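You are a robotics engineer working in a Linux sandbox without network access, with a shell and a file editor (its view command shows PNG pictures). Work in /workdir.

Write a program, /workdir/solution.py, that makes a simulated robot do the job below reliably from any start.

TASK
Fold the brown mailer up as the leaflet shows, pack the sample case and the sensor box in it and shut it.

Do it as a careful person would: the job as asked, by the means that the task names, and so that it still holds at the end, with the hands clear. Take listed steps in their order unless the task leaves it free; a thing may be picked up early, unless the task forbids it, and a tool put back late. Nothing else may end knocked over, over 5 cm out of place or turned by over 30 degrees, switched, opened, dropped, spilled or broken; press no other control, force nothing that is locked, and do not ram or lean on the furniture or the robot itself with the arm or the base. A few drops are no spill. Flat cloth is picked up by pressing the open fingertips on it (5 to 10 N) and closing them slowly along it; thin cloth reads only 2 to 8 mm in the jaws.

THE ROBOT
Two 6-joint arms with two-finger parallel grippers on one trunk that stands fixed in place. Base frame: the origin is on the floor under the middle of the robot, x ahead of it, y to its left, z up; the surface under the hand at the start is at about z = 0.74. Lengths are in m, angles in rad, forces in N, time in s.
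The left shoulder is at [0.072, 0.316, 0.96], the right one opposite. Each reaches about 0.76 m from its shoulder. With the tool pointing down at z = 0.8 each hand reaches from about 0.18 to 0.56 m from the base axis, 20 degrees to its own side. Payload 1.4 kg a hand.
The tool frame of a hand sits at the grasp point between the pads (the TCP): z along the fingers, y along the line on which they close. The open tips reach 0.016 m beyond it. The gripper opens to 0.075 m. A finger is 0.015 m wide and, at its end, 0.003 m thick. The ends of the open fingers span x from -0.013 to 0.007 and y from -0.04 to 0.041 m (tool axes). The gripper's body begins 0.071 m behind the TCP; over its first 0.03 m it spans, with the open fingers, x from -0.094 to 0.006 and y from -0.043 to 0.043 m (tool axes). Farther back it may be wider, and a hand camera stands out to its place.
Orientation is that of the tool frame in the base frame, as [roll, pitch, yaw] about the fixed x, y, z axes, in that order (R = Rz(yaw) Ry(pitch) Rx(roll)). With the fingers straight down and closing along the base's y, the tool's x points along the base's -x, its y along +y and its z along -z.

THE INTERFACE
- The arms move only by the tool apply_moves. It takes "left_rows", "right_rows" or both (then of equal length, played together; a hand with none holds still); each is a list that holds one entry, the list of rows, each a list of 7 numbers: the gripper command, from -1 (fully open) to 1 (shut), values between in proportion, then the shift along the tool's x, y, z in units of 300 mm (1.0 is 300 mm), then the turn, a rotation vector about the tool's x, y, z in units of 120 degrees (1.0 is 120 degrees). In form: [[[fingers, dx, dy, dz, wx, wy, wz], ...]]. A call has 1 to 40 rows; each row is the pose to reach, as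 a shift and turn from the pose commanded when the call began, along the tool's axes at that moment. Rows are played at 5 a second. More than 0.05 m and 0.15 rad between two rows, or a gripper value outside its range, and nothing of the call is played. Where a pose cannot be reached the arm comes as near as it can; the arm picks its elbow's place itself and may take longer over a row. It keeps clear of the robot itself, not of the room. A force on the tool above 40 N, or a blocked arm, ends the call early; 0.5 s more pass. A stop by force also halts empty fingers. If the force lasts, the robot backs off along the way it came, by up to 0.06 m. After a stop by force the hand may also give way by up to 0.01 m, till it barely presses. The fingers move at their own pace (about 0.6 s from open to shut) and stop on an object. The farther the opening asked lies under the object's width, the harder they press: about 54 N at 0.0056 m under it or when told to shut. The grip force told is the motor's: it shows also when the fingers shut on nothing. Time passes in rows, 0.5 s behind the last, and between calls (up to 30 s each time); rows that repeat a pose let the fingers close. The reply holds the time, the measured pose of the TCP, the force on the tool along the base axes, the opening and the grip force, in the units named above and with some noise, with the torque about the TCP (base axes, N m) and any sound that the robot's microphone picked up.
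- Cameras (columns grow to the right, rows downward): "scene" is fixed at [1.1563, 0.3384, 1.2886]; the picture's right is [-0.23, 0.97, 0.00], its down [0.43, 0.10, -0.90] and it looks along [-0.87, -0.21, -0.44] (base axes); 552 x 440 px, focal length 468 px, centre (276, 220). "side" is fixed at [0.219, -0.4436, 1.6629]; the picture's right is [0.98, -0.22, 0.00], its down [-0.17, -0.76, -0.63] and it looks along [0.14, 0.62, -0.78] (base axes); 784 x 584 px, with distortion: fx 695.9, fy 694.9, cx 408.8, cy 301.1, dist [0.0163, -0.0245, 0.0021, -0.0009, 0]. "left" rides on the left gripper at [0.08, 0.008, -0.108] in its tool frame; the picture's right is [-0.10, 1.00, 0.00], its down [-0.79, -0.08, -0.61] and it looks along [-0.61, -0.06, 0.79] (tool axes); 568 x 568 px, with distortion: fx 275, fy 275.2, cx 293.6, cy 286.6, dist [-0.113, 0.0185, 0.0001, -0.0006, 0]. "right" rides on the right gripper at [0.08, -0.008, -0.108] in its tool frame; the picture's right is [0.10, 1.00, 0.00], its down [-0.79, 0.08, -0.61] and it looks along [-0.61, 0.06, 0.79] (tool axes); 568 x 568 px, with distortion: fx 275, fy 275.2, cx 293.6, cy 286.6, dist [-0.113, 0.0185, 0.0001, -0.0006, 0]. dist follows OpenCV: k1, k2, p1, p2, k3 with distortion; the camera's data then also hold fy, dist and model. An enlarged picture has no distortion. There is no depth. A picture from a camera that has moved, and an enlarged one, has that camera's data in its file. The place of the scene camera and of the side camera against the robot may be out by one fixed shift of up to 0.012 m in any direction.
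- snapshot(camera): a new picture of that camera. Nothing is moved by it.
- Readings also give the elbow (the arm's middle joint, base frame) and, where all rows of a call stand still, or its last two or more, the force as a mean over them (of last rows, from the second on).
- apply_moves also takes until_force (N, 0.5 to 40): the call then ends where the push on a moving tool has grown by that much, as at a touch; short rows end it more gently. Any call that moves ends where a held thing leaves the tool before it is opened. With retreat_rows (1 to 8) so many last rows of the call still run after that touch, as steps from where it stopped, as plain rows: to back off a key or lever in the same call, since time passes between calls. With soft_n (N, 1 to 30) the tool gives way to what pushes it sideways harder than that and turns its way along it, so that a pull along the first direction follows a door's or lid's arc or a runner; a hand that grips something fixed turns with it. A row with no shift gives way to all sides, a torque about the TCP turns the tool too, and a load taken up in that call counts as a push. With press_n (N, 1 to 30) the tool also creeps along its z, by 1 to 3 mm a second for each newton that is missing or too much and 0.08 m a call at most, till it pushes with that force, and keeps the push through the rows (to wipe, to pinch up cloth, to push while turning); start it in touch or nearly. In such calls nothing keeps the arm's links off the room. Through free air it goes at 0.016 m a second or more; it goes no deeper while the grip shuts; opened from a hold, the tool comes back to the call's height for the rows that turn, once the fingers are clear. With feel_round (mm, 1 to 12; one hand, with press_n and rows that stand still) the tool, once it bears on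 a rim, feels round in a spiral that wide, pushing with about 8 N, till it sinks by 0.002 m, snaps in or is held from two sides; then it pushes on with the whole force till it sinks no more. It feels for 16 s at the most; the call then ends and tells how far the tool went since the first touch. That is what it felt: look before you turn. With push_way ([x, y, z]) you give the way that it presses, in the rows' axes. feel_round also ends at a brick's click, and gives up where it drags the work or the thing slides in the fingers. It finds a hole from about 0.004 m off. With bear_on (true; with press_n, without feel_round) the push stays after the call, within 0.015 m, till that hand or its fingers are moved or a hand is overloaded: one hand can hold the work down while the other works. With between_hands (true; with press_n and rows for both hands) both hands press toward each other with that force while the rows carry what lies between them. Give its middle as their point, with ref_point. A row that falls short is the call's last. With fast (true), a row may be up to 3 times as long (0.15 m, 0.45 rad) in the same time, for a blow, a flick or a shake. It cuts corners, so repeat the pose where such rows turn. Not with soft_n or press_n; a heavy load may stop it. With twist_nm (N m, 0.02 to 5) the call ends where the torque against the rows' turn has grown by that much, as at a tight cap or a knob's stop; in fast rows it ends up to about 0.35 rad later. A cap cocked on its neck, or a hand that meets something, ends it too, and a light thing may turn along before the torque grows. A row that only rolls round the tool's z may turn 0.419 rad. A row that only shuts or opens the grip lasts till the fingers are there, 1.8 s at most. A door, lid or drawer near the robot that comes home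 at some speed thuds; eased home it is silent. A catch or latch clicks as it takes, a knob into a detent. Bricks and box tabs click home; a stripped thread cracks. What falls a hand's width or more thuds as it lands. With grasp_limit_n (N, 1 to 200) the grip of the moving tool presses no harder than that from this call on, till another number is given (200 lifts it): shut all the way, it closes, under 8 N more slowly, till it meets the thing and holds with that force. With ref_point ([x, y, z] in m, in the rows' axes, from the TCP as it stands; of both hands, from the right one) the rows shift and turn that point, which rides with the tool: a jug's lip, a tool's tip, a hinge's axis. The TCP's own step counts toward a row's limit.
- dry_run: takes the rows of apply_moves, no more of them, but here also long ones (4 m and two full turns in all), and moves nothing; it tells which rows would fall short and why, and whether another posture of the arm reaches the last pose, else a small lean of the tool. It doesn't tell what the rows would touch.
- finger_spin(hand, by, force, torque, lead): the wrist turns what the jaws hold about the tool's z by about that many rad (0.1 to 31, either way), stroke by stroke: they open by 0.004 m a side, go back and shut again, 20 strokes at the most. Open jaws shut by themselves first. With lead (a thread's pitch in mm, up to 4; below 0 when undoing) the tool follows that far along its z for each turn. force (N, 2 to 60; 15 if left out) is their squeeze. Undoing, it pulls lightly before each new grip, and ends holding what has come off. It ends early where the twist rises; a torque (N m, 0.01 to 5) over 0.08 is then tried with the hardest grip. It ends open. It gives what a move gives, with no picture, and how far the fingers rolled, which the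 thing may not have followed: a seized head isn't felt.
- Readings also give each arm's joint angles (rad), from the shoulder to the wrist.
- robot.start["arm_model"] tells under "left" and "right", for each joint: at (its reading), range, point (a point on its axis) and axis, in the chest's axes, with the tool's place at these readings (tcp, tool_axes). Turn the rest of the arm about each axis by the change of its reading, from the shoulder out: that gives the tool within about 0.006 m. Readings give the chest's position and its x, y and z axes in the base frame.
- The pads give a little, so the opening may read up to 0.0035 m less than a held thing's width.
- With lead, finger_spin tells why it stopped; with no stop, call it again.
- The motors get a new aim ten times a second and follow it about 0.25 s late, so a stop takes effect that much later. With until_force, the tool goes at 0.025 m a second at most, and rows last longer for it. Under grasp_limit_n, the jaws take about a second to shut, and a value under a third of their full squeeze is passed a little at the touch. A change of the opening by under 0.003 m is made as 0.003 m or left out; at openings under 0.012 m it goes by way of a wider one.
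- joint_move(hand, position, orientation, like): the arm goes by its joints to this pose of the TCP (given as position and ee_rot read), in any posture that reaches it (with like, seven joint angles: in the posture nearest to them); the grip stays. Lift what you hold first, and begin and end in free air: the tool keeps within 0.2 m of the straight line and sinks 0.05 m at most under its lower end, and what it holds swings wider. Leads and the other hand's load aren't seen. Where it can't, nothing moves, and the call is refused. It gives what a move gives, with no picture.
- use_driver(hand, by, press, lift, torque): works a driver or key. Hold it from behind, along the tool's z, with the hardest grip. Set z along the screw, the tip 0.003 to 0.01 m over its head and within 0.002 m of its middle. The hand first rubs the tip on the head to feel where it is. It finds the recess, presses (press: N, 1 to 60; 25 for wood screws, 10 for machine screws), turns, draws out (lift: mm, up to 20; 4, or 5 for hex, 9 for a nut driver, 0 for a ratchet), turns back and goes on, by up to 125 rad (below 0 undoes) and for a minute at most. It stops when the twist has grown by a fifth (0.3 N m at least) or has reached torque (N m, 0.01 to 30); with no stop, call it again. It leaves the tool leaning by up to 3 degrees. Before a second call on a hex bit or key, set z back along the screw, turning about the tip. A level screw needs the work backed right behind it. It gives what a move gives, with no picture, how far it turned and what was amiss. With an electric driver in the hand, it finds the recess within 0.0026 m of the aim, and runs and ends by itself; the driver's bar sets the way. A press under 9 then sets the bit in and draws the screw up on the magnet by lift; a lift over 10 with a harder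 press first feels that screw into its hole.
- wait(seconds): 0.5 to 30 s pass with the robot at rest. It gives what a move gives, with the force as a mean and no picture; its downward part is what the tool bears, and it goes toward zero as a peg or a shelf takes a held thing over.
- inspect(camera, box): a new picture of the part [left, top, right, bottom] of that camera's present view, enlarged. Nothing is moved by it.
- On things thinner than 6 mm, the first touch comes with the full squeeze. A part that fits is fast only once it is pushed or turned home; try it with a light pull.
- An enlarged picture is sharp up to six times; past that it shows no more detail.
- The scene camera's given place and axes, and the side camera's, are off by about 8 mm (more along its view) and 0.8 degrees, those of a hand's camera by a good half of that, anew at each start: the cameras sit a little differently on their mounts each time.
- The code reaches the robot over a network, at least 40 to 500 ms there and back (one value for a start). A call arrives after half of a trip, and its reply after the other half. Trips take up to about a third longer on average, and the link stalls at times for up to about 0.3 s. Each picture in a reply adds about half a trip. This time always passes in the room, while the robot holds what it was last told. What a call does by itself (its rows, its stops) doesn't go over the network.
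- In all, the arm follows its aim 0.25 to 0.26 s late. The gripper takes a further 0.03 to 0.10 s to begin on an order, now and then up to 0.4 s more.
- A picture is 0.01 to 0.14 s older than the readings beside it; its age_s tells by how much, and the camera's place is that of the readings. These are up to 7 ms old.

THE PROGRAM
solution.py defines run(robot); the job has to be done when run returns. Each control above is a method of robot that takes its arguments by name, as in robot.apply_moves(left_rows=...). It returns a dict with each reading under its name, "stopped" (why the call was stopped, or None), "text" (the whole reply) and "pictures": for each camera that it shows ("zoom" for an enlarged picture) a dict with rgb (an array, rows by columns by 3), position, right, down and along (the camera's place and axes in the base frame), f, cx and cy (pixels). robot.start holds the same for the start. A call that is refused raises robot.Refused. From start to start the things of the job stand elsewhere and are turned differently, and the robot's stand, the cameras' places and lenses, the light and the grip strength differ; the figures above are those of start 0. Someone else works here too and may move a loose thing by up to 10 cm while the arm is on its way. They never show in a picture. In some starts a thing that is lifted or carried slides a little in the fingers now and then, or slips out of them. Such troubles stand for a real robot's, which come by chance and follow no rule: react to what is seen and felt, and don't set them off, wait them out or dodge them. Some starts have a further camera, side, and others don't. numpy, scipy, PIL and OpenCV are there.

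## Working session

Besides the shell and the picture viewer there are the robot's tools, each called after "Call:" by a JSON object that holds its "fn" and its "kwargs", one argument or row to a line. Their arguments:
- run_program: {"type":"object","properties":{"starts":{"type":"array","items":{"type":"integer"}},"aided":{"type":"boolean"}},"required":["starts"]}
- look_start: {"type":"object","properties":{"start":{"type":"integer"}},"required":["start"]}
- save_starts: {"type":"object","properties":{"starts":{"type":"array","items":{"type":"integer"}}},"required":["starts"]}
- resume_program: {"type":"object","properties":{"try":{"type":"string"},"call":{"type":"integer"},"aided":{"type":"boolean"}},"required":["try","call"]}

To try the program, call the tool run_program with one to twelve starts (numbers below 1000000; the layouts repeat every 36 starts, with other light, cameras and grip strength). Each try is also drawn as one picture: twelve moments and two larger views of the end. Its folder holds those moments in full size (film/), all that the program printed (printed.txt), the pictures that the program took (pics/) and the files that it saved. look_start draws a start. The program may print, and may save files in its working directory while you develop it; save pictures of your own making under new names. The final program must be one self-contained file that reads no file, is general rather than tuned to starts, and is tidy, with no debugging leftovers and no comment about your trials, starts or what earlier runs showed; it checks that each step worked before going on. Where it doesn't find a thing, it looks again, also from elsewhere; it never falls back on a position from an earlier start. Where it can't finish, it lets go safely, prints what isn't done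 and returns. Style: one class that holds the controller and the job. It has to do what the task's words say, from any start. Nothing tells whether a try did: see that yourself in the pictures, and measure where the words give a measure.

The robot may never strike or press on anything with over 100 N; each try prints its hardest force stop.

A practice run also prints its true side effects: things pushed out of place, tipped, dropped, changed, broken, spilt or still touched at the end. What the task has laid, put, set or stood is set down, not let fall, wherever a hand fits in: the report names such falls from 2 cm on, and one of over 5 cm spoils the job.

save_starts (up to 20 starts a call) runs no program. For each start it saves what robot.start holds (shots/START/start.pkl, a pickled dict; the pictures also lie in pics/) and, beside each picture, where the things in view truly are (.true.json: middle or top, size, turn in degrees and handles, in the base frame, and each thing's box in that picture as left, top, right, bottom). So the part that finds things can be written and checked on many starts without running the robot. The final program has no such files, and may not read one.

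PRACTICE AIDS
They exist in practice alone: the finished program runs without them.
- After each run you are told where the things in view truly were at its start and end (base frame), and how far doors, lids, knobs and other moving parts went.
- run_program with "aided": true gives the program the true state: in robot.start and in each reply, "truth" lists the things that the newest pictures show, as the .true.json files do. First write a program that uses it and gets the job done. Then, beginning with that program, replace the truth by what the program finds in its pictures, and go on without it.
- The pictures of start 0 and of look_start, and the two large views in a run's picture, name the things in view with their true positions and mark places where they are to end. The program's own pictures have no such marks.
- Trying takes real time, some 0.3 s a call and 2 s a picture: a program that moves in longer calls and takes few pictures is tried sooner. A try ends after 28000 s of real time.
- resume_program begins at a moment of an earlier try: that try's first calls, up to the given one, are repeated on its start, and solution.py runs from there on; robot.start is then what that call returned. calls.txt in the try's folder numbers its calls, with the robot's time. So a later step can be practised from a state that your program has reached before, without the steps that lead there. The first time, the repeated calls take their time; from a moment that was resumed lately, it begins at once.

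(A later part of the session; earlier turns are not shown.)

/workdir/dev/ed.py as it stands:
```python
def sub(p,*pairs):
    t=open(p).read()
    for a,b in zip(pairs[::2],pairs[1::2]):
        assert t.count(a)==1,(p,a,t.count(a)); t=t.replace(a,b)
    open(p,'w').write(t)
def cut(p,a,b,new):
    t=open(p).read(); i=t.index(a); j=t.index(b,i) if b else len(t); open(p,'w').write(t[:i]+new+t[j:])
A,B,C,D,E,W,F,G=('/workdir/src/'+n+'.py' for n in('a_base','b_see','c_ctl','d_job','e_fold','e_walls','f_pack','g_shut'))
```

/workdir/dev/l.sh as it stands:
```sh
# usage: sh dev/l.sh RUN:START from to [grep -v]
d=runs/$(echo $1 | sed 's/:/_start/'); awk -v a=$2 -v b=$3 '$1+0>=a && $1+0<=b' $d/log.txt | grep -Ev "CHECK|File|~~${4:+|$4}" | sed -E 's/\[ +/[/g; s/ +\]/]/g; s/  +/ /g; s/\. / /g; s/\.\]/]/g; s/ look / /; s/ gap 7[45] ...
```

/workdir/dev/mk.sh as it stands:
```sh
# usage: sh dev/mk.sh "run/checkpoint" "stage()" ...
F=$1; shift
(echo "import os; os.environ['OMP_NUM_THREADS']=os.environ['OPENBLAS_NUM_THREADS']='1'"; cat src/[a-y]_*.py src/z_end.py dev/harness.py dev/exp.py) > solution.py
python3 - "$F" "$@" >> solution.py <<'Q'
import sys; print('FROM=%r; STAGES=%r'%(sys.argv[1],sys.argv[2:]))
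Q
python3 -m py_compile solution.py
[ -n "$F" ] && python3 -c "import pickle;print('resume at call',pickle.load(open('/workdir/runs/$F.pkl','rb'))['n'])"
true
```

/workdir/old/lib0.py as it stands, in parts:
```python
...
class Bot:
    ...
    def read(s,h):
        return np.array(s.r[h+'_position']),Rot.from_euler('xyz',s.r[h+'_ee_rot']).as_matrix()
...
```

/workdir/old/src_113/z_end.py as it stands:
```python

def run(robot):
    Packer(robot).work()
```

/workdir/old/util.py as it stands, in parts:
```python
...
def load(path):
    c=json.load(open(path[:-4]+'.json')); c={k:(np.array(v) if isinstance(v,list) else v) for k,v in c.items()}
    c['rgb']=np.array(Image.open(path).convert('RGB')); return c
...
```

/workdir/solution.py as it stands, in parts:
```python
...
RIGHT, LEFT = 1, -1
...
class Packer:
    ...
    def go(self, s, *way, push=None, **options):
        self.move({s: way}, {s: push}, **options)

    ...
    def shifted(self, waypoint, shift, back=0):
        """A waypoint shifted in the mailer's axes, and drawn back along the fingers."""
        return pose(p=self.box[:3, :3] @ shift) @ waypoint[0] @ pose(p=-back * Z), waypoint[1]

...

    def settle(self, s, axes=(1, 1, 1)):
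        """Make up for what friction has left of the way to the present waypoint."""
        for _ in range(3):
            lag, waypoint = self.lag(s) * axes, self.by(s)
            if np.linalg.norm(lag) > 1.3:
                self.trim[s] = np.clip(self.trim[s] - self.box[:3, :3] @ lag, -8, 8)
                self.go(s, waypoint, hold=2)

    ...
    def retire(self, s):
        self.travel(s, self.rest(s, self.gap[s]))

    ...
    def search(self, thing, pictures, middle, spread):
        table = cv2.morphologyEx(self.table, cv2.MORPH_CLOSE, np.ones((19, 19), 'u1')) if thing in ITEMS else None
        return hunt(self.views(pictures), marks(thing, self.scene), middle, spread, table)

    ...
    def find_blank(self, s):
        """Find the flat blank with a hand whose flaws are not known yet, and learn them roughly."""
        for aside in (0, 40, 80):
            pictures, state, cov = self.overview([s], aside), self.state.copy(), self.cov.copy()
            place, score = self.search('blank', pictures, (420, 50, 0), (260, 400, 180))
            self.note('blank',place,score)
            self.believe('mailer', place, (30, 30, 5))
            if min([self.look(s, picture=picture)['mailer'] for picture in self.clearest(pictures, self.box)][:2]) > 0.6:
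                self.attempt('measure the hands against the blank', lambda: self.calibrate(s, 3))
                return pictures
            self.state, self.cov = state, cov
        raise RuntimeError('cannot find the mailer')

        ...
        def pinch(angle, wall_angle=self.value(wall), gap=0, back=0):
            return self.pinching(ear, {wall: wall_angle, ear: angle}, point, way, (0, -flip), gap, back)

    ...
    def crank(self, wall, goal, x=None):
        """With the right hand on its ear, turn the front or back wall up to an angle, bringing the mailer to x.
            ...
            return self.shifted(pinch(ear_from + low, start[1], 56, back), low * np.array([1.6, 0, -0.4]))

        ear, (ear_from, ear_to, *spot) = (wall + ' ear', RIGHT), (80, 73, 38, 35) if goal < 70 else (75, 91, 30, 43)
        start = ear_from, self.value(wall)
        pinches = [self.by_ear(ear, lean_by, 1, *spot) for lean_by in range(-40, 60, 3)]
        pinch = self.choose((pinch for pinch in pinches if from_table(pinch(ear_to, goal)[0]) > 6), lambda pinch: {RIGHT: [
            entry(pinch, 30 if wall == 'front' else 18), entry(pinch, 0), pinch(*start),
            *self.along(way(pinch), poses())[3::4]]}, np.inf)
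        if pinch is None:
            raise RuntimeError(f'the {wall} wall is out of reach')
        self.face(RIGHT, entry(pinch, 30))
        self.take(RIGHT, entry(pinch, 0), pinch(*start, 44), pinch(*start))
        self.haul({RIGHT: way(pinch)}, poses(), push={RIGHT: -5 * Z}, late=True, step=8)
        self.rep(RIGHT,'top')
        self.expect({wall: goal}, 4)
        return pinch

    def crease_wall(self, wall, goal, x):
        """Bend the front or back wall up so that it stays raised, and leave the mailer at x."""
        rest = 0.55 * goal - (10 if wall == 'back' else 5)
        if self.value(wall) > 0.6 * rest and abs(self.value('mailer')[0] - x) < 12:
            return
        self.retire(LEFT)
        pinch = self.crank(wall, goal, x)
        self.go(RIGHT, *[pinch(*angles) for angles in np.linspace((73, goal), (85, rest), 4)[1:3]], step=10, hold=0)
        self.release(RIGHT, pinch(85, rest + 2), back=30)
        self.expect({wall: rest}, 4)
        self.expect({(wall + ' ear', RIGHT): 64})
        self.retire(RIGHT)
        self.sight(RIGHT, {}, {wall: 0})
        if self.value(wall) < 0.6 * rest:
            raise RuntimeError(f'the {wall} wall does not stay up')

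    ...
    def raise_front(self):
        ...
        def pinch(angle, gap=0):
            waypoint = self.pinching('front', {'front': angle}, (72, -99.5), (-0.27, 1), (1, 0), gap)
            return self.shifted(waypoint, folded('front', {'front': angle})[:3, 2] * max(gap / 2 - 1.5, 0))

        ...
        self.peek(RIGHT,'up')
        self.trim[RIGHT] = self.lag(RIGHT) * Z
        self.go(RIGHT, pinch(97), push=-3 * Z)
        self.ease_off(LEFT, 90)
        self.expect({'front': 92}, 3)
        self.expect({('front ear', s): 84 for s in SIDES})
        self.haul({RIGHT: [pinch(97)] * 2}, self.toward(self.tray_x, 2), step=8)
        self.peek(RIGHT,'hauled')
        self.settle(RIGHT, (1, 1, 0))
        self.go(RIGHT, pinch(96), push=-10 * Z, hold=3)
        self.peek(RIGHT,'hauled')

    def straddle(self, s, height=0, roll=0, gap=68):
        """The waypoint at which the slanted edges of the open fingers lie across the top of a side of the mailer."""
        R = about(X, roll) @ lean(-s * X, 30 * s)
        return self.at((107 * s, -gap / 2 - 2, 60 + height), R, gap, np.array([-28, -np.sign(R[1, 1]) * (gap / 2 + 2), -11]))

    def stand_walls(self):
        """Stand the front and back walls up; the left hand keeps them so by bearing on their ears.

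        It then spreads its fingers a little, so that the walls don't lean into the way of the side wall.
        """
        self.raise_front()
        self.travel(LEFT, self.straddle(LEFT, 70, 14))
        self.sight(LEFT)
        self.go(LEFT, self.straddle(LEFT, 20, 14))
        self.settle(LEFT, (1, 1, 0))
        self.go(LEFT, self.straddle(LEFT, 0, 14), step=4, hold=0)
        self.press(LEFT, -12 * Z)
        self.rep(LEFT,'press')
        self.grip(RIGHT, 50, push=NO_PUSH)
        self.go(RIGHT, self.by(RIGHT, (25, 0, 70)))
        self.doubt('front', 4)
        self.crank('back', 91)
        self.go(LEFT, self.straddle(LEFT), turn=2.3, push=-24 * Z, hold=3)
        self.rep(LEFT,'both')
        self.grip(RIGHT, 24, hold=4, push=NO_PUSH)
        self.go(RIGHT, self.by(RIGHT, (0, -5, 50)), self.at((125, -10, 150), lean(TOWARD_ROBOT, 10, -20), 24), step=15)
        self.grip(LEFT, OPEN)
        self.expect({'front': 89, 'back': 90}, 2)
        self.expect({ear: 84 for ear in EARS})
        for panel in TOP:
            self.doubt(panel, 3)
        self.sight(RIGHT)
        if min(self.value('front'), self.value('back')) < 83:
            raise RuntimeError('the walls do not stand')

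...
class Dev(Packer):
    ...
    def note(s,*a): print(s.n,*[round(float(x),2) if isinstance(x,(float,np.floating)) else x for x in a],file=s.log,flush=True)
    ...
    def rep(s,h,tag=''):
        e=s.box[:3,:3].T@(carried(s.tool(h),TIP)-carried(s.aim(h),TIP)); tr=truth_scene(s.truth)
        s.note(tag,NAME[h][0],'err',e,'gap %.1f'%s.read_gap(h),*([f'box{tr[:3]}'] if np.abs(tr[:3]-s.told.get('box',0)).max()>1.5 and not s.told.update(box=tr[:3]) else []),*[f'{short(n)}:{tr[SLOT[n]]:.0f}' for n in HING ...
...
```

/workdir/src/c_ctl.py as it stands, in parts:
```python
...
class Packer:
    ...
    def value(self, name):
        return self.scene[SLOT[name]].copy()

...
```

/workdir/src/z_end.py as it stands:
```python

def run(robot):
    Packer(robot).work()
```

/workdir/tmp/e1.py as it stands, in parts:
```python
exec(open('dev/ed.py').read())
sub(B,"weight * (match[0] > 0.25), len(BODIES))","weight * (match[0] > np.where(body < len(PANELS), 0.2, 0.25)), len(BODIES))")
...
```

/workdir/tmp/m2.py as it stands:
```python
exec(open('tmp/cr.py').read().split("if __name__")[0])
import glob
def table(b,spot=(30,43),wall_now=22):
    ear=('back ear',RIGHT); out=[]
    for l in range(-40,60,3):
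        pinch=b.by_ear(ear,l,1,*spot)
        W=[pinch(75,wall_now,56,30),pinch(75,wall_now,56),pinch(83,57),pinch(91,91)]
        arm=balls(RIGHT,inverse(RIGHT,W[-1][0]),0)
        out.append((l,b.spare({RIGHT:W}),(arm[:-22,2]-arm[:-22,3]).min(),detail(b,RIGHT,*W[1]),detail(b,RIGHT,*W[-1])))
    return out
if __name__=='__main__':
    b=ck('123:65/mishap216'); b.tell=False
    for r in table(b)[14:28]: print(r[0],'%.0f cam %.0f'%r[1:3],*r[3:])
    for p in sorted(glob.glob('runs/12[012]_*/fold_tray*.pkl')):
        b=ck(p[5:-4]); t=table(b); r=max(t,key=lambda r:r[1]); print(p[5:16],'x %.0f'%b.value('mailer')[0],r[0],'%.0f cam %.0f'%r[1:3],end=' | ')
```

```bash
cd /workdir && ls runs/124_start65 runs/124_start65/looks | tr '\n' ' '; W=200 sh dev/l.sh 124:65 203 206; cat > tmp/m4.py <<'E'
exec(open('tmp/m2.py').read().rsplit('if __name__',1)[0])
b=ck('124:65/crease175') if len(sys.argv)<2 else ck(sys.argv[1])
d=pickle.load(open('runs/124_start65/looks/0204.pkl','rb')); b.state=d['after']; print(b.value('mailer'),b.value('back'),b.value(('back ear',1)),b.tray_x,b.standoff,b.depth)
for r in table(b,wall_now=b.value('back'))[20:26]: print(r[0],'%.0f cam %.0f'%r[1:3],*r[3:])
E
python3 tmp/m4.py $(ls runs/124_start65/crease*.pkl | tail -1 | sed 's/runs\///; s/.pkl//')
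```

```text
runs/124_start65: calls.txt crease155.pkl crease174.pkl film film.png log.txt looks pics printed.txt solution.py  runs/124_start65/looks: 0117.pkl 0126.pkl 0129.pkl 0138.pkl 0141.pkl 0146.pkl 0155.pkl 0160.pkl 0165.pkl 0174.pkl 0182.pkl 0204.pkl 204 l 0.81 d[-6.5 -8.9 -0.4] box[375 -6.1 -88.9] e[-3 -1.1 1.1] front=92(0.9) rfe=84(-) ro=55!46(-) rr=18!4(-) ri=-5!12(-) lfe=86(-) lo=49!45(0.9) lr=13!5(-) li=16!11(-)
[375.02  -6.11 -88.86] 17.824434139700365 66.94885192325185 365.0 0.0 704.0
20 21 cam -9 e1:83 b185/e1:65 b178 l4:79 b21/l4:102 b28
23 26 cam -0 e1:62 b176/e1:40 b169 l4:120 b34/l4:141 b41
26 -0 cam 8 e1:37 b168/e1:4 b159 h3:138 b47/h3:152 b54
29 -0 cam 17 e1:-0 b158/e1:-0 b152 h3:146 b60/h3:160 b67
32 -7 cam 25 e1:-0 b152/h4:-1 b147 h3:155 b73/h3:169 b79
35 -19 cam 33 h4:-2 b146/h4:-14 b141 h3:166 b73/h3:179 b78
```

```bash
cd /workdir && python3 - <<'E'
exec(open('dev/ed.py').read())
sub(C,"def settle(self, s, axes=(1, 1, 1)):","def settle(self, s, axes=(1, 1, 1), most=8):","@ lag, -8, 8)","@ lag, -most, most)")
sub(W,"""        self.settle(RIGHT, (1, 1, 0))
        self.go(RIGHT, pinch(96), push""","""        self.settle(RIGHT, (1, 1, 0), 18)
        self.go(RIGHT, pinch(97), push""",
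"""        if pinch is None:
            raise RuntimeError(f'the {wall} wall is out of reach')
        self.face""","""        if pinch is None and goal > 80 and start[1] < 26:
            self.crease_wall(wall, 76)
            return self.crank(wall, goal, x)
        if pinch is None:
            raise RuntimeError(f'the {wall} wall is out of reach')
        self.face""",
"    def crease_wall(self, wall, goal, x):","    def crease_wall(self, wall, goal, x=None):",
"""        if self.value(wall) > 0.6 * rest and abs(self.value('mailer')[0] - x) < 12:
            return
        self.retire(LEFT)
""","""        if x:
            if self.value(wall) > 0.6 * rest and abs(self.value('mailer')[0] - x) < 12:
                return
            self.retire(LEFT)
""",
"""        self.go(LEFT, self.straddle(LEFT, 20, 14))
        self.settle(LEFT, (1, 1, 0))
""","""        self.go(LEFT, self.shifted(self.straddle(LEFT, 42, 14), 50 * X), hold=0)
        self.go(LEFT, self.straddle(LEFT, 12, 14), step=8)
        self.rep(LEFT,'over')
        self.settle(LEFT, (1, 1, 0))
""",
"""        It then spreads its fingers a little, so that the walls don't lean into the way of the side wall.
""","""        It comes down from inside, the way that the side wall under it yields. At the end it spreads
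        its fingers a little, so that the walls don't lean into the way of the other side wall.
""")
E
sh dev/mk.sh "124_start65/crease174" "stand_walls()" | tail -1; sed -i 's/^FROM=\(.*\); STAGES=.*/FROM=\1; STAGES=["ease_off(1)","ease_off(-1)","stand_walls()"]/' solution.py
```

```text
resume at call 174
```

Call:
{"fn": "resume_program", "kwargs": {
  "try": "124_start65",
  "call": 174,
  "aided": true
}}

```text
start 65: the program ran to its end; ended at 434 s after 47 calls; force stops 0; side effects: mailer left front ear is still touched; mailer left back ear is still touched; mailer left inner is still touched; picture: runs/125_start65/film.png
truly, at the start (base frame, m): brown mailer middle [0.347, 0.041, 0.741], turned -101.0 degrees; sample case middle [0.436, 0.375, 0.749], turned -109.0 degrees; brown mailer inside top [0.351, 0.041, 0.743], turned -101.0 degrees; sensor box middle [0.382, -0.423, 0.75], turned -60.0 degrees; brown mailer left front ear middle [0.276, 0.192, 0.741], turned to -0.0 degrees (shut 90.0, open 0.0); brown mailer left outer wall middle [0.373, 0.18, 0.741], turned to 0.0 degrees (shut 90.0, open 0.0); brown mailer left wall top middle [0.38, 0.215, 0.741], turned to 0.0 degrees (shut 90.0, open 0.0); brown mailer front wall middle [0.25, 0.06, 0.741], turned to 0.0 degrees (shut 90.0, open 0.0); brown mailer left inner wall middle [0.386, 0.25, 0.741], turned to 0.0 degrees (shut 90.0, open 0.0); brown mailer left back ear middle [0.468, 0.156, 0.741], turned to 0.0 degrees (shut 90.0, open 0.0); brown mailer back wall middle [0.445, 0.023, 0.741], turned to -0.0 degrees (shut 90.0, open 0.0); brown mailer right front ear middle [0.226, -0.073, 0.741], turned to -0.0 degrees (shut 90.0, open 0.0); brown mailer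 right outer wall middle [0.321, -0.097, 0.741], turned to 0.0 degrees (shut 90.0, open 0.0); brown mailer right inner wall middle [0.308, -0.167, 0.741], turned to 0.0 degrees (shut 90.0, open 0.0); brown mailer left lid wing middle [0.564, 0.124, 0.741], turned to 0.0 degrees (shut 90.0, open 0.0); brown mailer lid middle [0.54, 0.005, 0.741], turned to -0.0 degrees (shut 90.0, open 0.0)
truly, at the end (base frame, m): brown mailer middle [0.371, -0.006, 0.741], turned -88.0 degrees; sample case middle [0.436, 0.375, 0.749], turned -109.0 degrees; brown mailer inside top [0.375, -0.006, 0.743], turned -88.0 degrees; sensor box middle [0.382, -0.423, 0.75], turned -60.0 degrees; brown mailer left back ear middle [0.405, 0.1, 0.773], turned to 90.3 degrees (shut 90.0, open 0.0); brown mailer left front ear middle [0.33, 0.1, 0.773], turned to 87.0 degrees (shut 90.0, open 0.0); brown mailer left outer wall middle [0.367, 0.129, 0.761], turned to 36.7 degrees (shut 90.0, open 0.0); brown mailer left wall top middle [0.366, 0.157, 0.783], turned to 4.3 degrees (shut 90.0, open 0.0); brown mailer right inner wall middle [0.376, -0.179, 0.822], turned to 12.4 degrees (shut 90.0, open 0.0); brown mailer right lid wing middle [0.444, -0.125, 0.873], turned to 0.0 degrees (shut 90.0, open 0.0); brown mailer left lid wing middle [0.437, 0.118, 0.873], turned to -0.0 degrees (shut 90.0, open 0.0); brown mailer front wall middle [0.304, -0.008, 0.774], turned to 88.6 degrees (shut 90.0, open 0.0); brown mailer back wall middle [0.438, -0.004, 0.774], turned to 88.7 degrees (shut 90.0, open 0.0); brown mailer left inner wall middle [0.365, 0.18, 0.81], turned to 10.0 degrees (shut 90.0, open 0.0); brown mailer right wall top middle [0.375, -0.162, 0.791], turned to 3.9 degrees (shut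 90.0, open 0.0); brown mailer lid middle [0.44, -0.004, 0.871], turned to 0.0 degrees (shut 90.0, open 0.0)
truly, parts that move: brown mailer left front ear turns from 90 (shut) to 0 (open) degrees: -0 at the start, -0 to 109.9 on the way, 87 at the end; brown mailer left outer wall turns from 90 (shut) to 0 (open) degrees: 0 at the start, 0 to 109.2 on the way, 36.7 at the end; brown mailer left wall top turns from 90 (shut) to 0 (open) degrees: 0 at the start, 0 to 18.2 on the way, 4.3 at the end; brown mailer front wall turns from 90 (shut) to 0 (open) degrees: 0 at the start, -0.1 to 92 on the way, 88.6 at the end; brown mailer left inner wall turns from 90 (shut) to 0 (open) degrees: 0 at the start, 0 to 28.8 on the way, 10 at the end; brown mailer left back ear turns from 90 (shut) to 0 (open) degrees: 0 at the start, 0 to 110.2 on the way, 90.3 at the end; brown mailer back wall turns from 90 (shut) to 0 (open) degrees: -0 at the start, -0 to 92 on the way, 88.7 at the end; brown mailer right front ear turns from 90 (shut) to 0 (open) degrees: -0 at the start, -0 to 111 on the way, 87.9 at the end
```

```bash
cd /workdir && W=170 sh dev/l.sh 125:65 186 260 | grep -Ev "TIGHT" | cut -c1-150 | head -30
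```

```text
186 swept r err [0.4 -13.8 -4.3] box[403 10 -88] front:30 rr:4 ri:12 lo:52 lr:5 li:11
188 swept r err [1.1 -3.4 0.9] box[407 10 -87] front:57 rr:4 ri:12 lo:52 lr:5 li:11
190 pinch r err [1 7.3 6.2] gap 2.4 box[411 9 -85] front:62 ro:46 rr:4 ri:12 lr:5 li:11
192 up r err [-0.8 12.3 9.5] gap 2.4 front:89 rfe:86 ro:46 rr:4 ri:12 lfe:86 lr:5 li:11
197 hauled r err [-1.8 15.1 11] gap 2.4 box[382 -4 -90] front:92 rfe:88 ro:46 rr:4 ri:12 lfe:88 lr:5 li:11
202 hauled r err [0.5 -0.5 10.6] gap 2.8 box[366 -8 -90] front:92 rfe:88 ro:46 rr:4 ri:12 lfe:88 lr:5 li:11
204 l 0.85 d[-9.3 1.3 -0.3] box[364.6 -9.1 -89.3] e[-1.4 -1.1 0.7] front=94(0.9) rfe=84!88(-) rbe=68!65(0.8) ro=52!46(-) rr=16!4(-) ri=-3!12(-) lfe=84
206 over l err [-0.7 -1.6 -3] gap 68.0 rfe:88 rbe:65 ro:46 rr:4 ri:12 lfe:88 lo:36 lr:4
209 press l err [-0.8 0 3.1] gap 67.6 rfe:88 rbe:65 ro:46 rr:4 ri:12 lfe:88 lo:34 lr:4
213 r 0.81 d[0.2 0.1 0] box[364.8 -8.7 -89.5] e[-1.2 -0.7 0.5] rfe=90(0.8) rbe=64(0.8) ro=47(0.7) rr=16!4(-) ri=-3!12(1.0) lfe=84!88(-) lo=44!34(0.9) 
215 pinch r err [0.5 3.1 12.1] gap 2.0 rbe:75 rr:4 ri:12 lfe:88 lo:34 lr:4
216 top r err [-3.9 1.3 8] gap 2.0 box[371 -6 -88] rbe:93 rr:4 ri:12 lfe:88 lbe:88 lo:34 lr:4
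217 both l err [-1.4 0.7 -2.1] gap 68.0 rbe:93 rr:4 ri:12 lfe:88 lbe:88 lo:36 lr:4
221 r 0.87 d[2.3 -10.5 0.1] box[371.3 -5.6 -87.7] e[0.3 0.4 0.3] front=89(1.0) back=89(1.0) rfe=86(0.7) rbe=88(0.9) rr=16!4(-) ri=-3!12(0.7) lfe=88(-)
```

```bash
cd /workdir && W=200 sh dev/l.sh 125:65 209 216 | cut -c1-200; sed -n '/def play/,/^    def route/p' dev/harness.py | cut -c1-250
```

```text
209 press l err [-0.8 0 3.1] gap 67.6 rfe:88 rbe:65 ro:46 rr:4 ri:12 lfe:88 lo:34 lr:4
211 TIGHT ['right'] {'limit': -1}
213 r 0.81 d[0.2 0.1 0] box[364.8 -8.7 -89.5] e[-1.2 -0.7 0.5] rfe=90(0.8) rbe=64(0.8) ro=47(0.7) rr=16!4(-) ri=-3!12(1.0) lfe=84!88(-) lo=44!34(0.9) lr=13!4(-)
215 pinch r err [0.5 3.1 12.1] gap 2.0 rbe:75 rr:4 ri:12 lfe:88 lo:34 lr:4
216 top r err [-3.9 1.3 8] gap 2.0 box[371 -6 -88] rbe:93 rr:4 ri:12 lfe:88 lbe:88 lo:34 lr:4
    def play(s,rows,options):
        n=len(rows[min(rows)]); worst={}
        for k in range(n):
            A={h:balls(h,inverse(h,rows[h][k][0] if h in rows else s.sent[h]),rows[h][k][1] if h in rows else s.gap[h]) for h in SIDES}
            worst['arms']=min(worst.get('arms',99),from_arm(A[1],A[-1])+4)
            for h in rows: worst['body']=min(worst.get('body',99),from_body(h,A[h])); worst['limit']=min(worst.get('limit',99),1000*leeway(inverse(h,rows[h][k][0]))+1)
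        bad={k:round(v) for k,v in worst.items() if v<10}
        if bad: s.note('TIGHT',[NAME[h] for h in rows],bad)
        try: Packer.play(s,rows,options)
        except RuntimeError:
            for h in rows: s.note('STOP of',n,NAME[h][0],'last',np.degrees(inverse(h,rows[h][-1][0])),'read',np.degrees(s.read_joints(h)),'off',between(s.read_pose(h),rows[h][-1][0])[:3])
            raise
    def route(s,h,goal,gap):
```

```bash
cd /workdir && cat > dev/final.sh <<'E'
python3 - <<'Q'
import glob,re
parts=[''.join(l for l in open(f) if not re.match(r'\s*self\.(note|rep|peek|tell|mishap)\b',l)).strip('\n') for f in sorted(glob.glob('/workdir/src/[a-z]_*.py'))]
text=parts[0]
for p in parts[1:]: text+=('\n\n' if p.startswith(' ') else '\n\n\n')+p
open('/workdir/solution.py','w').write(text+'\n')
Q
python3 -m py_compile solution.py && wc -l solution.py
E
sh dev/final.sh; python3 - <<'E'
import ast,re,collections
t=open('/workdir/solution.py').read(); tree=ast.parse(t)
words=collections.Counter(re.findall(r'\w+',t))
for n in ast.walk(tree):
    if isinstance(n,ast.FunctionDef) and words[n.name]<2: print('unused def',n.name)
for n in tree.body:
    if isinstance(n,ast.Assign):
        for x in ast.walk(n.targets[0]):
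            if isinstance(x,ast.Name) and words[x.id]<2: print('unused',x.id)
for f in ast.walk(tree):
    if isinstance(f,ast.FunctionDef):
        st={x.id for x in ast.walk(f) if isinstance(x,ast.Name) and isinstance(x.ctx,ast.Store)}|{a.arg for a in f.args.args}
        ld={x.id for x in ast.walk(f) if isinstance(x,ast.Name) and isinstance(x.ctx,ast.Load)}
        if st-ld-{'_','self'}: print(f.name,st-ld-{'_','self'})
print([ (i+1,len(l)) for i,l in enumerate(t.split('\n')) if len(l)>125])
print(re.findall(r'.*(?:note|peek|truth|open\().*',t))
E
```

```text
2204 solution.py
unused def run
unused def __init__
apex {'count'}
find_blank {'score'}
[(1051, 128), (1244, 126), (1398, 127), (1918, 126), (1993, 127), (2068, 126)]
['        """Least room between an arm at a tool pose and the rest of the robot, in truth and as read."""']
```

```bash
cd /workdir && grep -n "count" src/b_see.py; python3 - <<'E'
exec(open('dev/ed.py').read())
sub(D,"""            place, score = self.search('blank', pictures, (420, 50, 0), (260, 400, 180))
            self.note('blank',place,score)
""","""            place, _ = self.search('blank', pictures, (420, 50, 0), (260, 400, 180))
""")
sub(C,"in truth and as read.","as it stands and as it reads.")
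s=open(B).read(); import re
s=re.sub(r'\bcount, (\w+)',r'_, \1',s,1) if s.count('count')==1 else s
open(B,'w').write(s)
E
grep -n "count" src/b_see.py | head -3; sh dev/final.sh; cp solution.py tmp/final_126.py
```

```text
160:    shown = np.bincount(body, weight, len(BODIES))
162:    quality = np.bincount(body, weight * found, len(BODIES)) / np.maximum(shown, 1e-6)
197:    """For each cell, how far it lies inside the free table top; the blank and small things do not count."""
256:    count, labels = cv2.connectedComponents((window < (dark + light) / 2).astype('u1'))
259:    finger = labels == np.bincount(labels[-1])[1:].argmax() + 1
160:    shown = np.bincount(body, weight, len(BODIES))
162:    quality = np.bincount(body, weight * found, len(BODIES)) / np.maximum(shown, 1e-6)
197:    """For each cell, how far it lies inside the free table top; the blank and small things do not count."""
2204 solution.py
```

```bash
cd /workdir && sed -i 's/    count, labels = cv2.connectedComponents/    _, labels = cv2.connectedComponents/' src/b_see.py && sh dev/final.sh && cp solution.py tmp/final_126.py
```

```text
2204 solution.py
```

Call:
{"fn": "run_program", "kwargs": {
  "starts": [112,113,114,115,116,117,118,119,120,121]
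}}

```text
start 112: the program ran to its end; ended at 935 s after 376 calls; force stops 0; side effects: none; picture: runs/126_start112/film.png
truly, at the start (base frame, m): brown mailer middle [0.467, 0.093, 0.741], turned -165.0 degrees; sample case middle [0.374, 0.407, 0.749], turned -57.0 degrees; brown mailer inside top [0.468, 0.09, 0.743], turned -165.0 degrees; sensor box middle [0.461, -0.361, 0.75], turned 82.0 degrees; brown mailer right front ear middle [0.311, 0.153, 0.741], turned to -0.0 degrees (shut 90.0, open 0.0); brown mailer right outer wall middle [0.331, 0.057, 0.741], turned to -0.0 degrees (shut 90.0, open 0.0); brown mailer right wall top middle [0.296, 0.048, 0.741], turned to -0.0 degrees (shut 90.0, open 0.0); brown mailer right inner wall middle [0.262, 0.038, 0.741], turned to -0.0 degrees (shut 90.0, open 0.0); brown mailer front wall middle [0.441, 0.189, 0.741], turned to 0.0 degrees (shut 90.0, open 0.0); brown mailer right back ear middle [0.362, -0.036, 0.741], turned to 0.0 degrees (shut 90.0, open 0.0); brown mailer back wall middle [0.492, -0.002, 0.741], turned to -0.0 degrees (shut 90.0, open 0.0); brown mailer left front ear middle [0.572, 0.223, 0.741], turned to -0.0 degrees (shut 90.0, open 0.0); brown mailer left outer wall middle [0.603, 0.13, 0.741], turned to 0.0 degrees (shut 90.0, open 0.0); brown mailer right lid wing middle [0.401, -0.129, 0.741], turned to 0.0 degrees (shut 90.0, open 0.0); brown mailer tuck flap middle [0.542, -0.187, 0.741], turned to -0.0 degrees (shut 90.0, open 0.0); brown mailer left wall top middle [0.638, 0.139, 0.741], turned to 0.0 degrees (shut 90.0, open 0.0)
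truly, at the end (base frame, m): brown mailer middle [0.399, -0.005, 0.741], turned -88.0 degrees; sample case middle [0.384, -0.006, 0.752], turned 96.0 degrees; brown mailer inside top [0.403, -0.005, 0.743], turned -88.0 degrees; sensor box middle [0.438, -0.01, 0.753], turned -85.0 degrees; brown mailer right wall top middle [0.403, -0.11, 0.806], turned to 93.0 degrees (shut 90.0, open 0.0); brown mailer left wall top middle [0.396, 0.1, 0.806], turned to 93.7 degrees (shut 90.0, open 0.0); brown mailer right outer wall middle [0.403, -0.114, 0.774], turned to 89.6 degrees (shut 90.0, open 0.0); brown mailer right front ear middle [0.366, -0.112, 0.773], turned to 89.6 degrees (shut 90.0, open 0.0); brown mailer right lid wing middle [0.402, -0.103, 0.78], turned to 89.1 degrees (shut 90.0, open 0.0); brown mailer right inner wall middle [0.403, -0.107, 0.774], turned to 86.3 degrees (shut 90.0, open 0.0); brown mailer right back ear middle [0.439, -0.109, 0.772], turned to 89.6 degrees (shut 90.0, open 0.0); brown mailer left outer wall middle [0.396, 0.103, 0.774], turned to 89.6 degrees (shut 90.0, open 0.0); brown mailer left lid wing middle [0.396, 0.092, 0.78], turned to 89.1 degrees (shut 90.0, open 0.0); brown mailer left front ear middle [0.359, 0.099, 0.773], turned to 89.6 degrees (shut 90.0, open 0.0); brown mailer left inner wall middle [0.396, 0.096, 0.774], turned to 85.7 degrees (shut 90.0, open 0.0); brown mailer left back ear middle [0.432, 0.101, 0.772], turned to 89.6 degrees (shut 90.0, open 0.0)
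truly, parts that move: brown mailer right front ear turns from 90 (shut) to 0 (open) degrees: -0 at the start, -0 to 131 on the way, 89.6 at the end; brown mailer right outer wall turns from 90 (shut) to 0 (open) degrees: -0 at the start, -0 to 110.4 on the way, 89.6 at the end; brown mailer right wall top turns from 90 (shut) to 0 (open) degrees: -0 at the start, -0 to 99 on the way, 93 at the end; brown mailer right inner wall turns from 90 (shut) to 0 (open) degrees: -0 at the start, -0 to 110.7 on the way, 86.3 at the end; brown mailer front wall turns from 90 (shut) to 0 (open) degrees: 0 at the start, 0 to 92 on the way, 89.2 at the end; brown mailer right back ear turns from 90 (shut) to 0 (open) degrees: 0 at the start, 0 to 131.4 on the way, 89.6 at the end; brown mailer back wall turns from 90 (shut) to 0 (open) degrees: -0 at the start, -0.2 to 92 on the way, 91.2 at the end; brown mailer left front ear turns from 90 (shut) to 0 (open) degrees: -0 at the start, -0 to 130.7 on the way, 89.6 at the end
The mailer is folded, packed and shut.

start 113: the program ran to its end; ended at 1004 s after 416 calls; force stops 0; side effects: none; picture: runs/126_start113/film.png
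truly, at the start (base frame, m): brown mailer middle [0.41, 0.002, 0.741], turned -56.0 degrees; sample case middle [0.559, 0.329, 0.749], turned 37.0 degrees; brown mailer inside top [0.413, 0.004, 0.743], turned -56.0 degrees; sensor box middle [0.484, -0.3, 0.75], turned 126.0 degrees; brown mailer front wall middle [0.328, -0.054, 0.741], turned to 0.0 degrees (shut 90.0, open 0.0); brown mailer right front ear middle [0.405, -0.165, 0.741], turned to -0.0 degrees (shut 90.0, open 0.0); brown mailer right outer wall middle [0.49, -0.115, 0.741], turned to 0.0 degrees (shut 90.0, open 0.0); brown mailer left front ear middle [0.253, 0.058, 0.741], turned to -0.0 degrees (shut 90.0, open 0.0); brown mailer right wall top middle [0.51, -0.145, 0.741], turned to 0.0 degrees (shut 90.0, open 0.0); brown mailer right inner wall middle [0.53, -0.174, 0.741], turned to 0.0 degrees (shut 90.0, open 0.0); brown mailer left outer wall middle [0.331, 0.118, 0.741], turned to 0.0 degrees (shut 90.0, open 0.0); brown mailer back wall middle [0.492, 0.057, 0.741], turned to -0.0 degrees (shut 90.0, open 0.0); brown mailer right back ear middle [0.567, -0.055, 0.741], turned to 0.0 degrees (shut 90.0, open 0.0); brown mailer left wall top middle [0.31, 0.148, 0.741], turned to 0.0 degrees (shut 90.0, open 0.0); brown mailer left inner wall middle [0.291, 0.177, 0.741], turned to 0.0 degrees (shut 90.0, open 0.0); brown mailer left back ear middle [0.415, 0.168, 0.741], turned to 0.0 degrees (shut 90.0, open 0.0)
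truly, at the end (base frame, m): brown mailer middle [0.396, -0.008, 0.741], turned -87.0 degrees; sample case middle [0.366, -0.018, 0.752], turned -86.0 degrees; brown mailer inside top [0.4, -0.007, 0.743], turned -87.0 degrees; sensor box middle [0.433, -0.016, 0.753], turned -87.0 degrees; brown mailer right wall top middle [0.402, -0.113, 0.806], turned to 93.8 degrees (shut 90.0, open 0.0); brown mailer left wall top middle [0.391, 0.097, 0.806], turned to 92.9 degrees (shut 90.0, open 0.0); brown mailer right outer wall middle [0.402, -0.116, 0.774], turned to 89.6 degrees (shut 90.0, open 0.0); brown mailer right front ear middle [0.365, -0.115, 0.773], turned to 89.6 degrees (shut 90.0, open 0.0); brown mailer right lid wing middle [0.401, -0.105, 0.78], turned to 89.1 degrees (shut 90.0, open 0.0); brown mailer right inner wall middle [0.401, -0.109, 0.774], turned to 85.6 degrees (shut 90.0, open 0.0); brown mailer left outer wall middle [0.391, 0.101, 0.774], turned to 89.6 degrees (shut 90.0, open 0.0); brown mailer right back ear middle [0.438, -0.111, 0.772], turned to 89.6 degrees (shut 90.0, open 0.0); brown mailer left lid wing middle [0.391, 0.09, 0.78], turned to 89.1 degrees (shut 90.0, open 0.0); brown mailer left front ear middle [0.354, 0.095, 0.773], turned to 89.6 degrees (shut 90.0, open 0.0); brown mailer left inner wall middle [0.391, 0.094, 0.774], turned to 86.4 degrees (shut 90.0, open 0.0); brown mailer left back ear middle [0.427, 0.099, 0.772], turned to 89.6 degrees (shut 90.0, open 0.0)
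truly, parts that move: brown mailer front wall turns from 90 (shut) to 0 (open) degrees: 0 at the start, -0.2 to 92 on the way, 89.2 at the end; brown mailer right front ear turns from 90 (shut) to 0 (open) degrees: -0 at the start, -0 to 132.1 on the way, 89.6 at the end; brown mailer right outer wall turns from 90 (shut) to 0 (open) degrees: 0 at the start, 0 to 109.9 on the way, 89.6 at the end; brown mailer left front ear turns from 90 (shut) to 0 (open) degrees: -0 at the start, -0 to 131 on the way, 89.6 at the end; brown mailer right wall top turns from 90 (shut) to 0 (open) degrees: 0 at the start, 0 to 98.6 on the way, 93.8 at the end; brown mailer right inner wall turns from 90 (shut) to 0 (open) degrees: 0 at the start, 0 to 108.4 on the way, 85.6 at the end; brown mailer left outer wall turns from 90 (shut) to 0 (open) degrees: 0 at the start, 0 to 109.6 on the way, 89.6 at the end; brown mailer back wall turns from 90 (shut) to 0 (open) degrees: -0 at the start, -0.1 to 92 on the way, 91.2 at the end
Trying again to fold the mailer up: the left side wall has been pressed flat.
The mailer is folded, packed and shut.

start 114: the program ran to its end; ended at 971 s after 401 calls; force stops 0; side effects: none; picture: runs/126_start114/film.png
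truly, at the start (base frame, m): brown mailer middle [0.406, 0.152, 0.741], turned -128.0 degrees; sample case middle [0.584, 0.426, 0.749], turned -78.0 degrees; brown mailer inside top [0.409, 0.149, 0.743], turned -128.0 degrees; sensor box middle [0.314, -0.233, 0.75], turned 64.0 degrees; brown mailer right inner wall middle [0.275, -0.015, 0.741], turned to 0.0 degrees (shut 90.0, open 0.0); brown mailer right wall top middle [0.297, 0.013, 0.741], turned to 0.0 degrees (shut 90.0, open 0.0); brown mailer right outer wall middle [0.319, 0.041, 0.741], turned to 0.0 degrees (shut 90.0, open 0.0); brown mailer right front ear middle [0.246, 0.106, 0.741], turned to -0.0 degrees (shut 90.0, open 0.0); brown mailer right back ear middle [0.4, -0.015, 0.741], turned to 0.0 degrees (shut 90.0, open 0.0); brown mailer right lid wing middle [0.487, -0.066, 0.741], turned to 0.0 degrees (shut 90.0, open 0.0); brown mailer front wall middle [0.328, 0.213, 0.741], turned to 0.0 degrees (shut 90.0, open 0.0); brown mailer back wall middle [0.484, 0.091, 0.741], turned to -0.0 degrees (shut 90.0, open 0.0); brown mailer lid middle [0.561, 0.03, 0.741], turned to -0.0 degrees (shut 90.0, open 0.0); brown mailer left front ear middle [0.413, 0.318, 0.741], turned to -0.0 degrees (shut 90.0, open 0.0); brown mailer left outer wall middle [0.493, 0.263, 0.741], turned to 0.0 degrees (shut 90.0, open 0.0); brown mailer left back ear middle [0.566, 0.197, 0.741], turned to 0.0 degrees (shut 90.0, open 0.0)
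truly, at the end (base frame, m): brown mailer middle [0.399, -0.011, 0.741], turned -87.0 degrees; sample case middle [0.369, -0.007, 0.752], turned 94.0 degrees; brown mailer inside top [0.403, -0.01, 0.743], turned -87.0 degrees; sensor box middle [0.437, -0.006, 0.753], turned 92.0 degrees; brown mailer right wall top middle [0.404, -0.116, 0.806], turned to 93.1 degrees (shut 90.0, open 0.0); brown mailer left wall top middle [0.394, 0.094, 0.806], turned to 93.0 degrees (shut 90.0, open 0.0); brown mailer right outer wall middle [0.404, -0.119, 0.774], turned to 89.6 degrees (shut 90.0, open 0.0); brown mailer right front ear middle [0.367, -0.117, 0.773], turned to 89.6 degrees (shut 90.0, open 0.0); brown mailer right lid wing middle [0.403, -0.108, 0.78], turned to 89.1 degrees (shut 90.0, open 0.0); brown mailer right inner wall middle [0.404, -0.112, 0.774], turned to 86.3 degrees (shut 90.0, open 0.0); brown mailer right back ear middle [0.44, -0.114, 0.772], turned to 89.6 degrees (shut 90.0, open 0.0); brown mailer left outer wall middle [0.393, 0.098, 0.774], turned to 89.6 degrees (shut 90.0, open 0.0); brown mailer left lid wing middle [0.394, 0.087, 0.78], turned to 89.1 degrees (shut 90.0, open 0.0); brown mailer left front ear middle [0.357, 0.093, 0.773], turned to 89.6 degrees (shut 90.0, open 0.0); brown mailer left inner wall middle [0.394, 0.091, 0.774], turned to 86.4 degrees (shut 90.0, open 0.0); brown mailer left back ear middle [0.429, 0.096, 0.772], turned to 89.6 degrees (shut 90.0, open 0.0)
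truly, parts that move: brown mailer right inner wall turns from 90 (shut) to 0 (open) degrees: 0 at the start, 0 to 110.4 on the way, 86.3 at the end; brown mailer right wall top turns from 90 (shut) to 0 (open) degrees: 0 at the start, 0 to 98.3 on the way, 93.1 at the end; brown mailer right outer wall turns from 90 (shut) to 0 (open) degrees: 0 at the start, 0 to 109.8 on the way, 89.6 at the end; brown mailer right front ear turns from 90 (shut) to 0 (open) degrees: -0 at the start, -0 to 132.2 on the way, 89.6 at the end; brown mailer right back ear turns from 90 (shut) to 0 (open) degrees: 0 at the start, 0 to 130.8 on the way, 89.6 at the end; brown mailer right lid wing turns from 90 (shut) to 0 (open) degrees: 0 at the start, 0 to 94.8 on the way, 89.1 at the end; brown mailer front wall turns from 90 (shut) to 0 (open) degrees: 0 at the start, -0.3 to 92 on the way, 89.2 at the end; brown mailer back wall turns from 90 (shut) to 0 (open) degrees: -0 at the start, -0.4 to 92 on the way, 91.1 at the end
The mailer is folded, packed and shut.

start 115: the program ran to its end; ended at 894 s after 404 calls; force stops 0; side effects: none; picture: runs/126_start115/film.png
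truly, at the start (base frame, m): brown mailer middle [0.412, 0.124, 0.741], turned -63.0 degrees; sample case middle [0.442, 0.403, 0.749], turned -66.0 degrees; brown mailer inside top [0.416, 0.126, 0.743], turned -63.0 degrees; sensor box middle [0.548, -0.183, 0.75], turned -56.0 degrees; brown mailer left wall top middle [0.333, 0.283, 0.741], turned to 0.0 degrees (shut 90.0, open 0.0); brown mailer left outer wall middle [0.349, 0.251, 0.741], turned to 0.0 degrees (shut 90.0, open 0.0); brown mailer left inner wall middle [0.317, 0.314, 0.741], turned to 0.0 degrees (shut 90.0, open 0.0); brown mailer left front ear middle [0.265, 0.201, 0.741], turned to -0.0 degrees (shut 90.0, open 0.0); brown mailer left back ear middle [0.439, 0.289, 0.741], turned to 0.0 degrees (shut 90.0, open 0.0); brown mailer front wall middle [0.324, 0.08, 0.741], turned to 0.0 degrees (shut 90.0, open 0.0); brown mailer back wall middle [0.501, 0.169, 0.741], turned to -0.0 degrees (shut 90.0, open 0.0); brown mailer left lid wing middle [0.535, 0.322, 0.741], turned to 0.0 degrees (shut 90.0, open 0.0); brown mailer lid middle [0.588, 0.212, 0.741], turned to -0.0 degrees (shut 90.0, open 0.0); brown mailer right front ear middle [0.385, -0.04, 0.741], turned to -0.0 degrees (shut 90.0, open 0.0); brown mailer right outer wall middle [0.475, -0.002, 0.741], turned to 0.0 degrees (shut 90.0, open 0.0); brown mailer right back ear middle [0.56, 0.048, 0.741], turned to 0.0 degrees (shut 90.0, open 0.0)
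truly, at the end (base frame, m): brown mailer middle [0.398, -0.006, 0.741], turned -86.0 degrees; sample case middle [0.367, -0.004, 0.752], turned 95.0 degrees; brown mailer inside top [0.402, -0.005, 0.743], turned -86.0 degrees; sensor box middle [0.435, -0.009, 0.753], turned -86.0 degrees; brown mailer right wall top middle [0.406, -0.111, 0.806], turned to 93.2 degrees (shut 90.0, open 0.0); brown mailer left wall top middle [0.391, 0.099, 0.806], turned to 93.0 degrees (shut 90.0, open 0.0); brown mailer right outer wall middle [0.406, -0.114, 0.774], turned to 89.6 degrees (shut 90.0, open 0.0); brown mailer right front ear middle [0.369, -0.113, 0.773], turned to 89.6 degrees (shut 90.0, open 0.0); brown mailer right lid wing middle [0.405, -0.103, 0.78], turned to 89.1 degrees (shut 90.0, open 0.0); brown mailer right inner wall middle [0.405, -0.107, 0.774], turned to 86.2 degrees (shut 90.0, open 0.0); brown mailer left outer wall middle [0.391, 0.103, 0.774], turned to 89.6 degrees (shut 90.0, open 0.0); brown mailer right back ear middle [0.441, -0.108, 0.772], turned to 89.6 degrees (shut 90.0, open 0.0); brown mailer left lid wing middle [0.392, 0.092, 0.78], turned to 89.1 degrees (shut 90.0, open 0.0); brown mailer left front ear middle [0.354, 0.097, 0.773], turned to 89.6 degrees (shut 90.0, open 0.0); brown mailer left inner wall middle [0.391, 0.096, 0.774], turned to 86.4 degrees (shut 90.0, open 0.0); brown mailer left back ear middle [0.427, 0.102, 0.772], turned to 89.6 degrees (shut 90.0, open 0.0)
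truly, parts that move: brown mailer left wall top turns from 90 (shut) to 0 (open) degrees: 0 at the start, 0 to 99.2 on the way, 93 at the end; brown mailer left outer wall turns from 90 (shut) to 0 (open) degrees: 0 at the start, 0 to 109.1 on the way, 89.6 at the end; brown mailer left inner wall turns from 90 (shut) to 0 (open) degrees: 0 at the start, 0 to 109.9 on the way, 86.4 at the end; brown mailer left front ear turns from 90 (shut) to 0 (open) degrees: -0 at the start, -0 to 130.8 on the way, 89.6 at the end; brown mailer left back ear turns from 90 (shut) to 0 (open) degrees: 0 at the start, 0 to 128.5 on the way, 89.6 at the end; brown mailer front wall turns from 90 (shut) to 0 (open) degrees: 0 at the start, -0.2 to 92 on the way, 89.2 at the end; brown mailer back wall turns from 90 (shut) to 0 (open) degrees: -0 at the start, -0.1 to 92 on the way, 91.2 at the end; brown mailer left lid wing turns from 90 (shut) to 0 (open) degrees: 0 at the start, -0.6 to 92.1 on the way, 89.1 at the end
The mailer is folded, packed and shut.

start 116: the program ran to its end; ended at 1204 s after 443 calls; force stops 1, the hardest at 40 N; side effects: none; picture: runs/126_start116/film.png
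truly, at the start (base frame, m): brown mailer middle [0.535, 0.203, 0.741], turned 97.0 degrees; sample case middle [0.545, 0.495, 0.749], turned -177.0 degrees; brown mailer inside top [0.531, 0.202, 0.743], turned 97.0 degrees; sensor box middle [0.704, -0.14, 0.75], turned 39.0 degrees; brown mailer right lid wing middle [0.324, 0.299, 0.741], turned to 0.0 degrees (shut 90.0, open 0.0); brown mailer right back ear middle [0.421, 0.325, 0.741], turned to 0.0 degrees (shut 90.0, open 0.0); brown mailer right inner wall middle [0.509, 0.413, 0.741], turned to 0.0 degrees (shut 90.0, open 0.0); brown mailer right wall top middle [0.513, 0.378, 0.741], turned to 0.0 degrees (shut 90.0, open 0.0); brown mailer tuck flap middle [0.247, 0.168, 0.741], turned to -0.0 degrees (shut 90.0, open 0.0)
truly, at the end (base frame, m): brown mailer middle [0.351, 0.032, 0.766], turned -89.0 degrees; sample case middle [0.42, 0.539, 0.749], turned 180.0 degrees; brown mailer inside top [0.356, 0.032, 0.766], turned -89.0 degrees; sensor box middle [0.451, -0.377, 0.75], turned 30.0 degrees; brown mailer left inner wall middle [0.369, 0.227, 0.819], turned to 11.0 degrees (shut 90.0, open 0.0); brown mailer left wall top middle [0.361, 0.2, 0.798], turned to 1.5 degrees (shut 90.0, open 0.0); brown mailer right inner wall middle [0.373, -0.161, 0.811], turned to 37.8 degrees (shut 90.0, open 0.0); brown mailer left front ear middle [0.303, 0.148, 0.83], turned to 66.7 degrees (shut 90.0, open 0.0); brown mailer left outer wall middle [0.355, 0.169, 0.781], turned to 29.5 degrees (shut 90.0, open 0.0); brown mailer right wall top middle [0.362, -0.142, 0.785], turned to 3.9 degrees (shut 90.0, open 0.0); brown mailer right front ear middle [0.307, -0.086, 0.83], turned to 66.2 degrees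 (shut 90.0, open 0.0); brown mailer left back ear middle [0.442, 0.151, 0.769], turned to 65.2 degrees (shut 90.0, open 0.0); brown mailer right outer wall middle [0.358, -0.108, 0.775], turned to 16.8 degrees (shut 90.0, open 0.0); brown mailer right back ear middle [0.447, -0.096, 0.759], turned to 35.6 degrees (shut 90.0, open 0.0); brown mailer left lid wing middle [0.542, 0.157, 0.742], turned to 0.5 degrees (shut 90.0, open 0.0); brown mailer front wall middle [0.279, 0.031, 0.822], turned to 48.2 degrees (shut 90.0, open 0.0)
truly, parts that move: brown mailer right lid wing turns from 90 (shut) to 0 (open) degrees: 0 at the start, 0 to 0.1 on the way, 0.1 at the end; brown mailer right back ear turns from 90 (shut) to 0 (open) degrees: 0 at the start, -0.1 to 129.1 on the way, 35.6 at the end; brown mailer right inner wall turns from 90 (shut) to 0 (open) degrees: 0 at the start, 0 to 76.6 on the way, 37.8 at the end; brown mailer right wall top turns from 90 (shut) to 0 (open) degrees: 0 at the start, 0 to 19.1 on the way, 3.9 at the end; brown mailer tuck flap turns from 90 (shut) to 0 (open) degrees: -0 at the start, -0 to -0 on the way, -0 at the end; brown mailer left inner wall turns from 90 (shut) to 0 (open) degrees: 0 at the start, 0 to 30.2 on the way, 11 at the end; brown mailer left lid wing turns from 90 (shut) to 0 (open) degrees: 0 at the start, 0 to 0.5 on the way, 0.5 at the end; brown mailer left back ear turns from 90 (shut) to 0 (open) degrees: 0 at the start, 0 to 133.4 on the way, 65.2 at the end
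Trying again to measure the hands against the blank: the fingertips did not show.
Trying again to measure the hands against the blank: the fingertips did not show.
Trying again to fold the mailer up: a hand met something: stopped in row 8 (right hand): the force on the tool passed its limit at 40 N (the readings are from after the stop); the commanded pose is now the measured one.
Trying again to fold the mailer up: the mailer is not where it was.
Trying again to fold the mailer up: the fingers missed the card.
Stopped: the mailer is not where it was. Still to do: fold the mailer up, pack the things, shut the lid.

start 117: the program ran to its end; ended at 890 s after 391 calls; force stops 0; side effects: none; picture: runs/126_start117/film.png
truly, at the start (base frame, m): brown mailer middle [0.429, 0.132, 0.741], turned -94.0 degrees; sample case middle [0.541, 0.487, 0.749], turned -173.0 degrees; brown mailer inside top [0.433, 0.132, 0.743], turned -94.0 degrees; sensor box middle [0.63, -0.148, 0.75], turned -137.0 degrees; brown mailer left inner wall middle [0.444, 0.344, 0.741], turned to 0.0 degrees (shut 90.0, open 0.0); brown mailer left front ear middle [0.341, 0.274, 0.741], turned to -0.0 degrees (shut 90.0, open 0.0); brown mailer right inner wall middle [0.414, -0.079, 0.741], turned to 0.0 degrees (shut 90.0, open 0.0); brown mailer left wall top middle [0.442, 0.309, 0.741], turned to 0.0 degrees (shut 90.0, open 0.0); brown mailer right wall top middle [0.417, -0.044, 0.741], turned to 0.0 degrees (shut 90.0, open 0.0); brown mailer left outer wall middle [0.439, 0.273, 0.741], turned to 0.0 degrees (shut 90.0, open 0.0)
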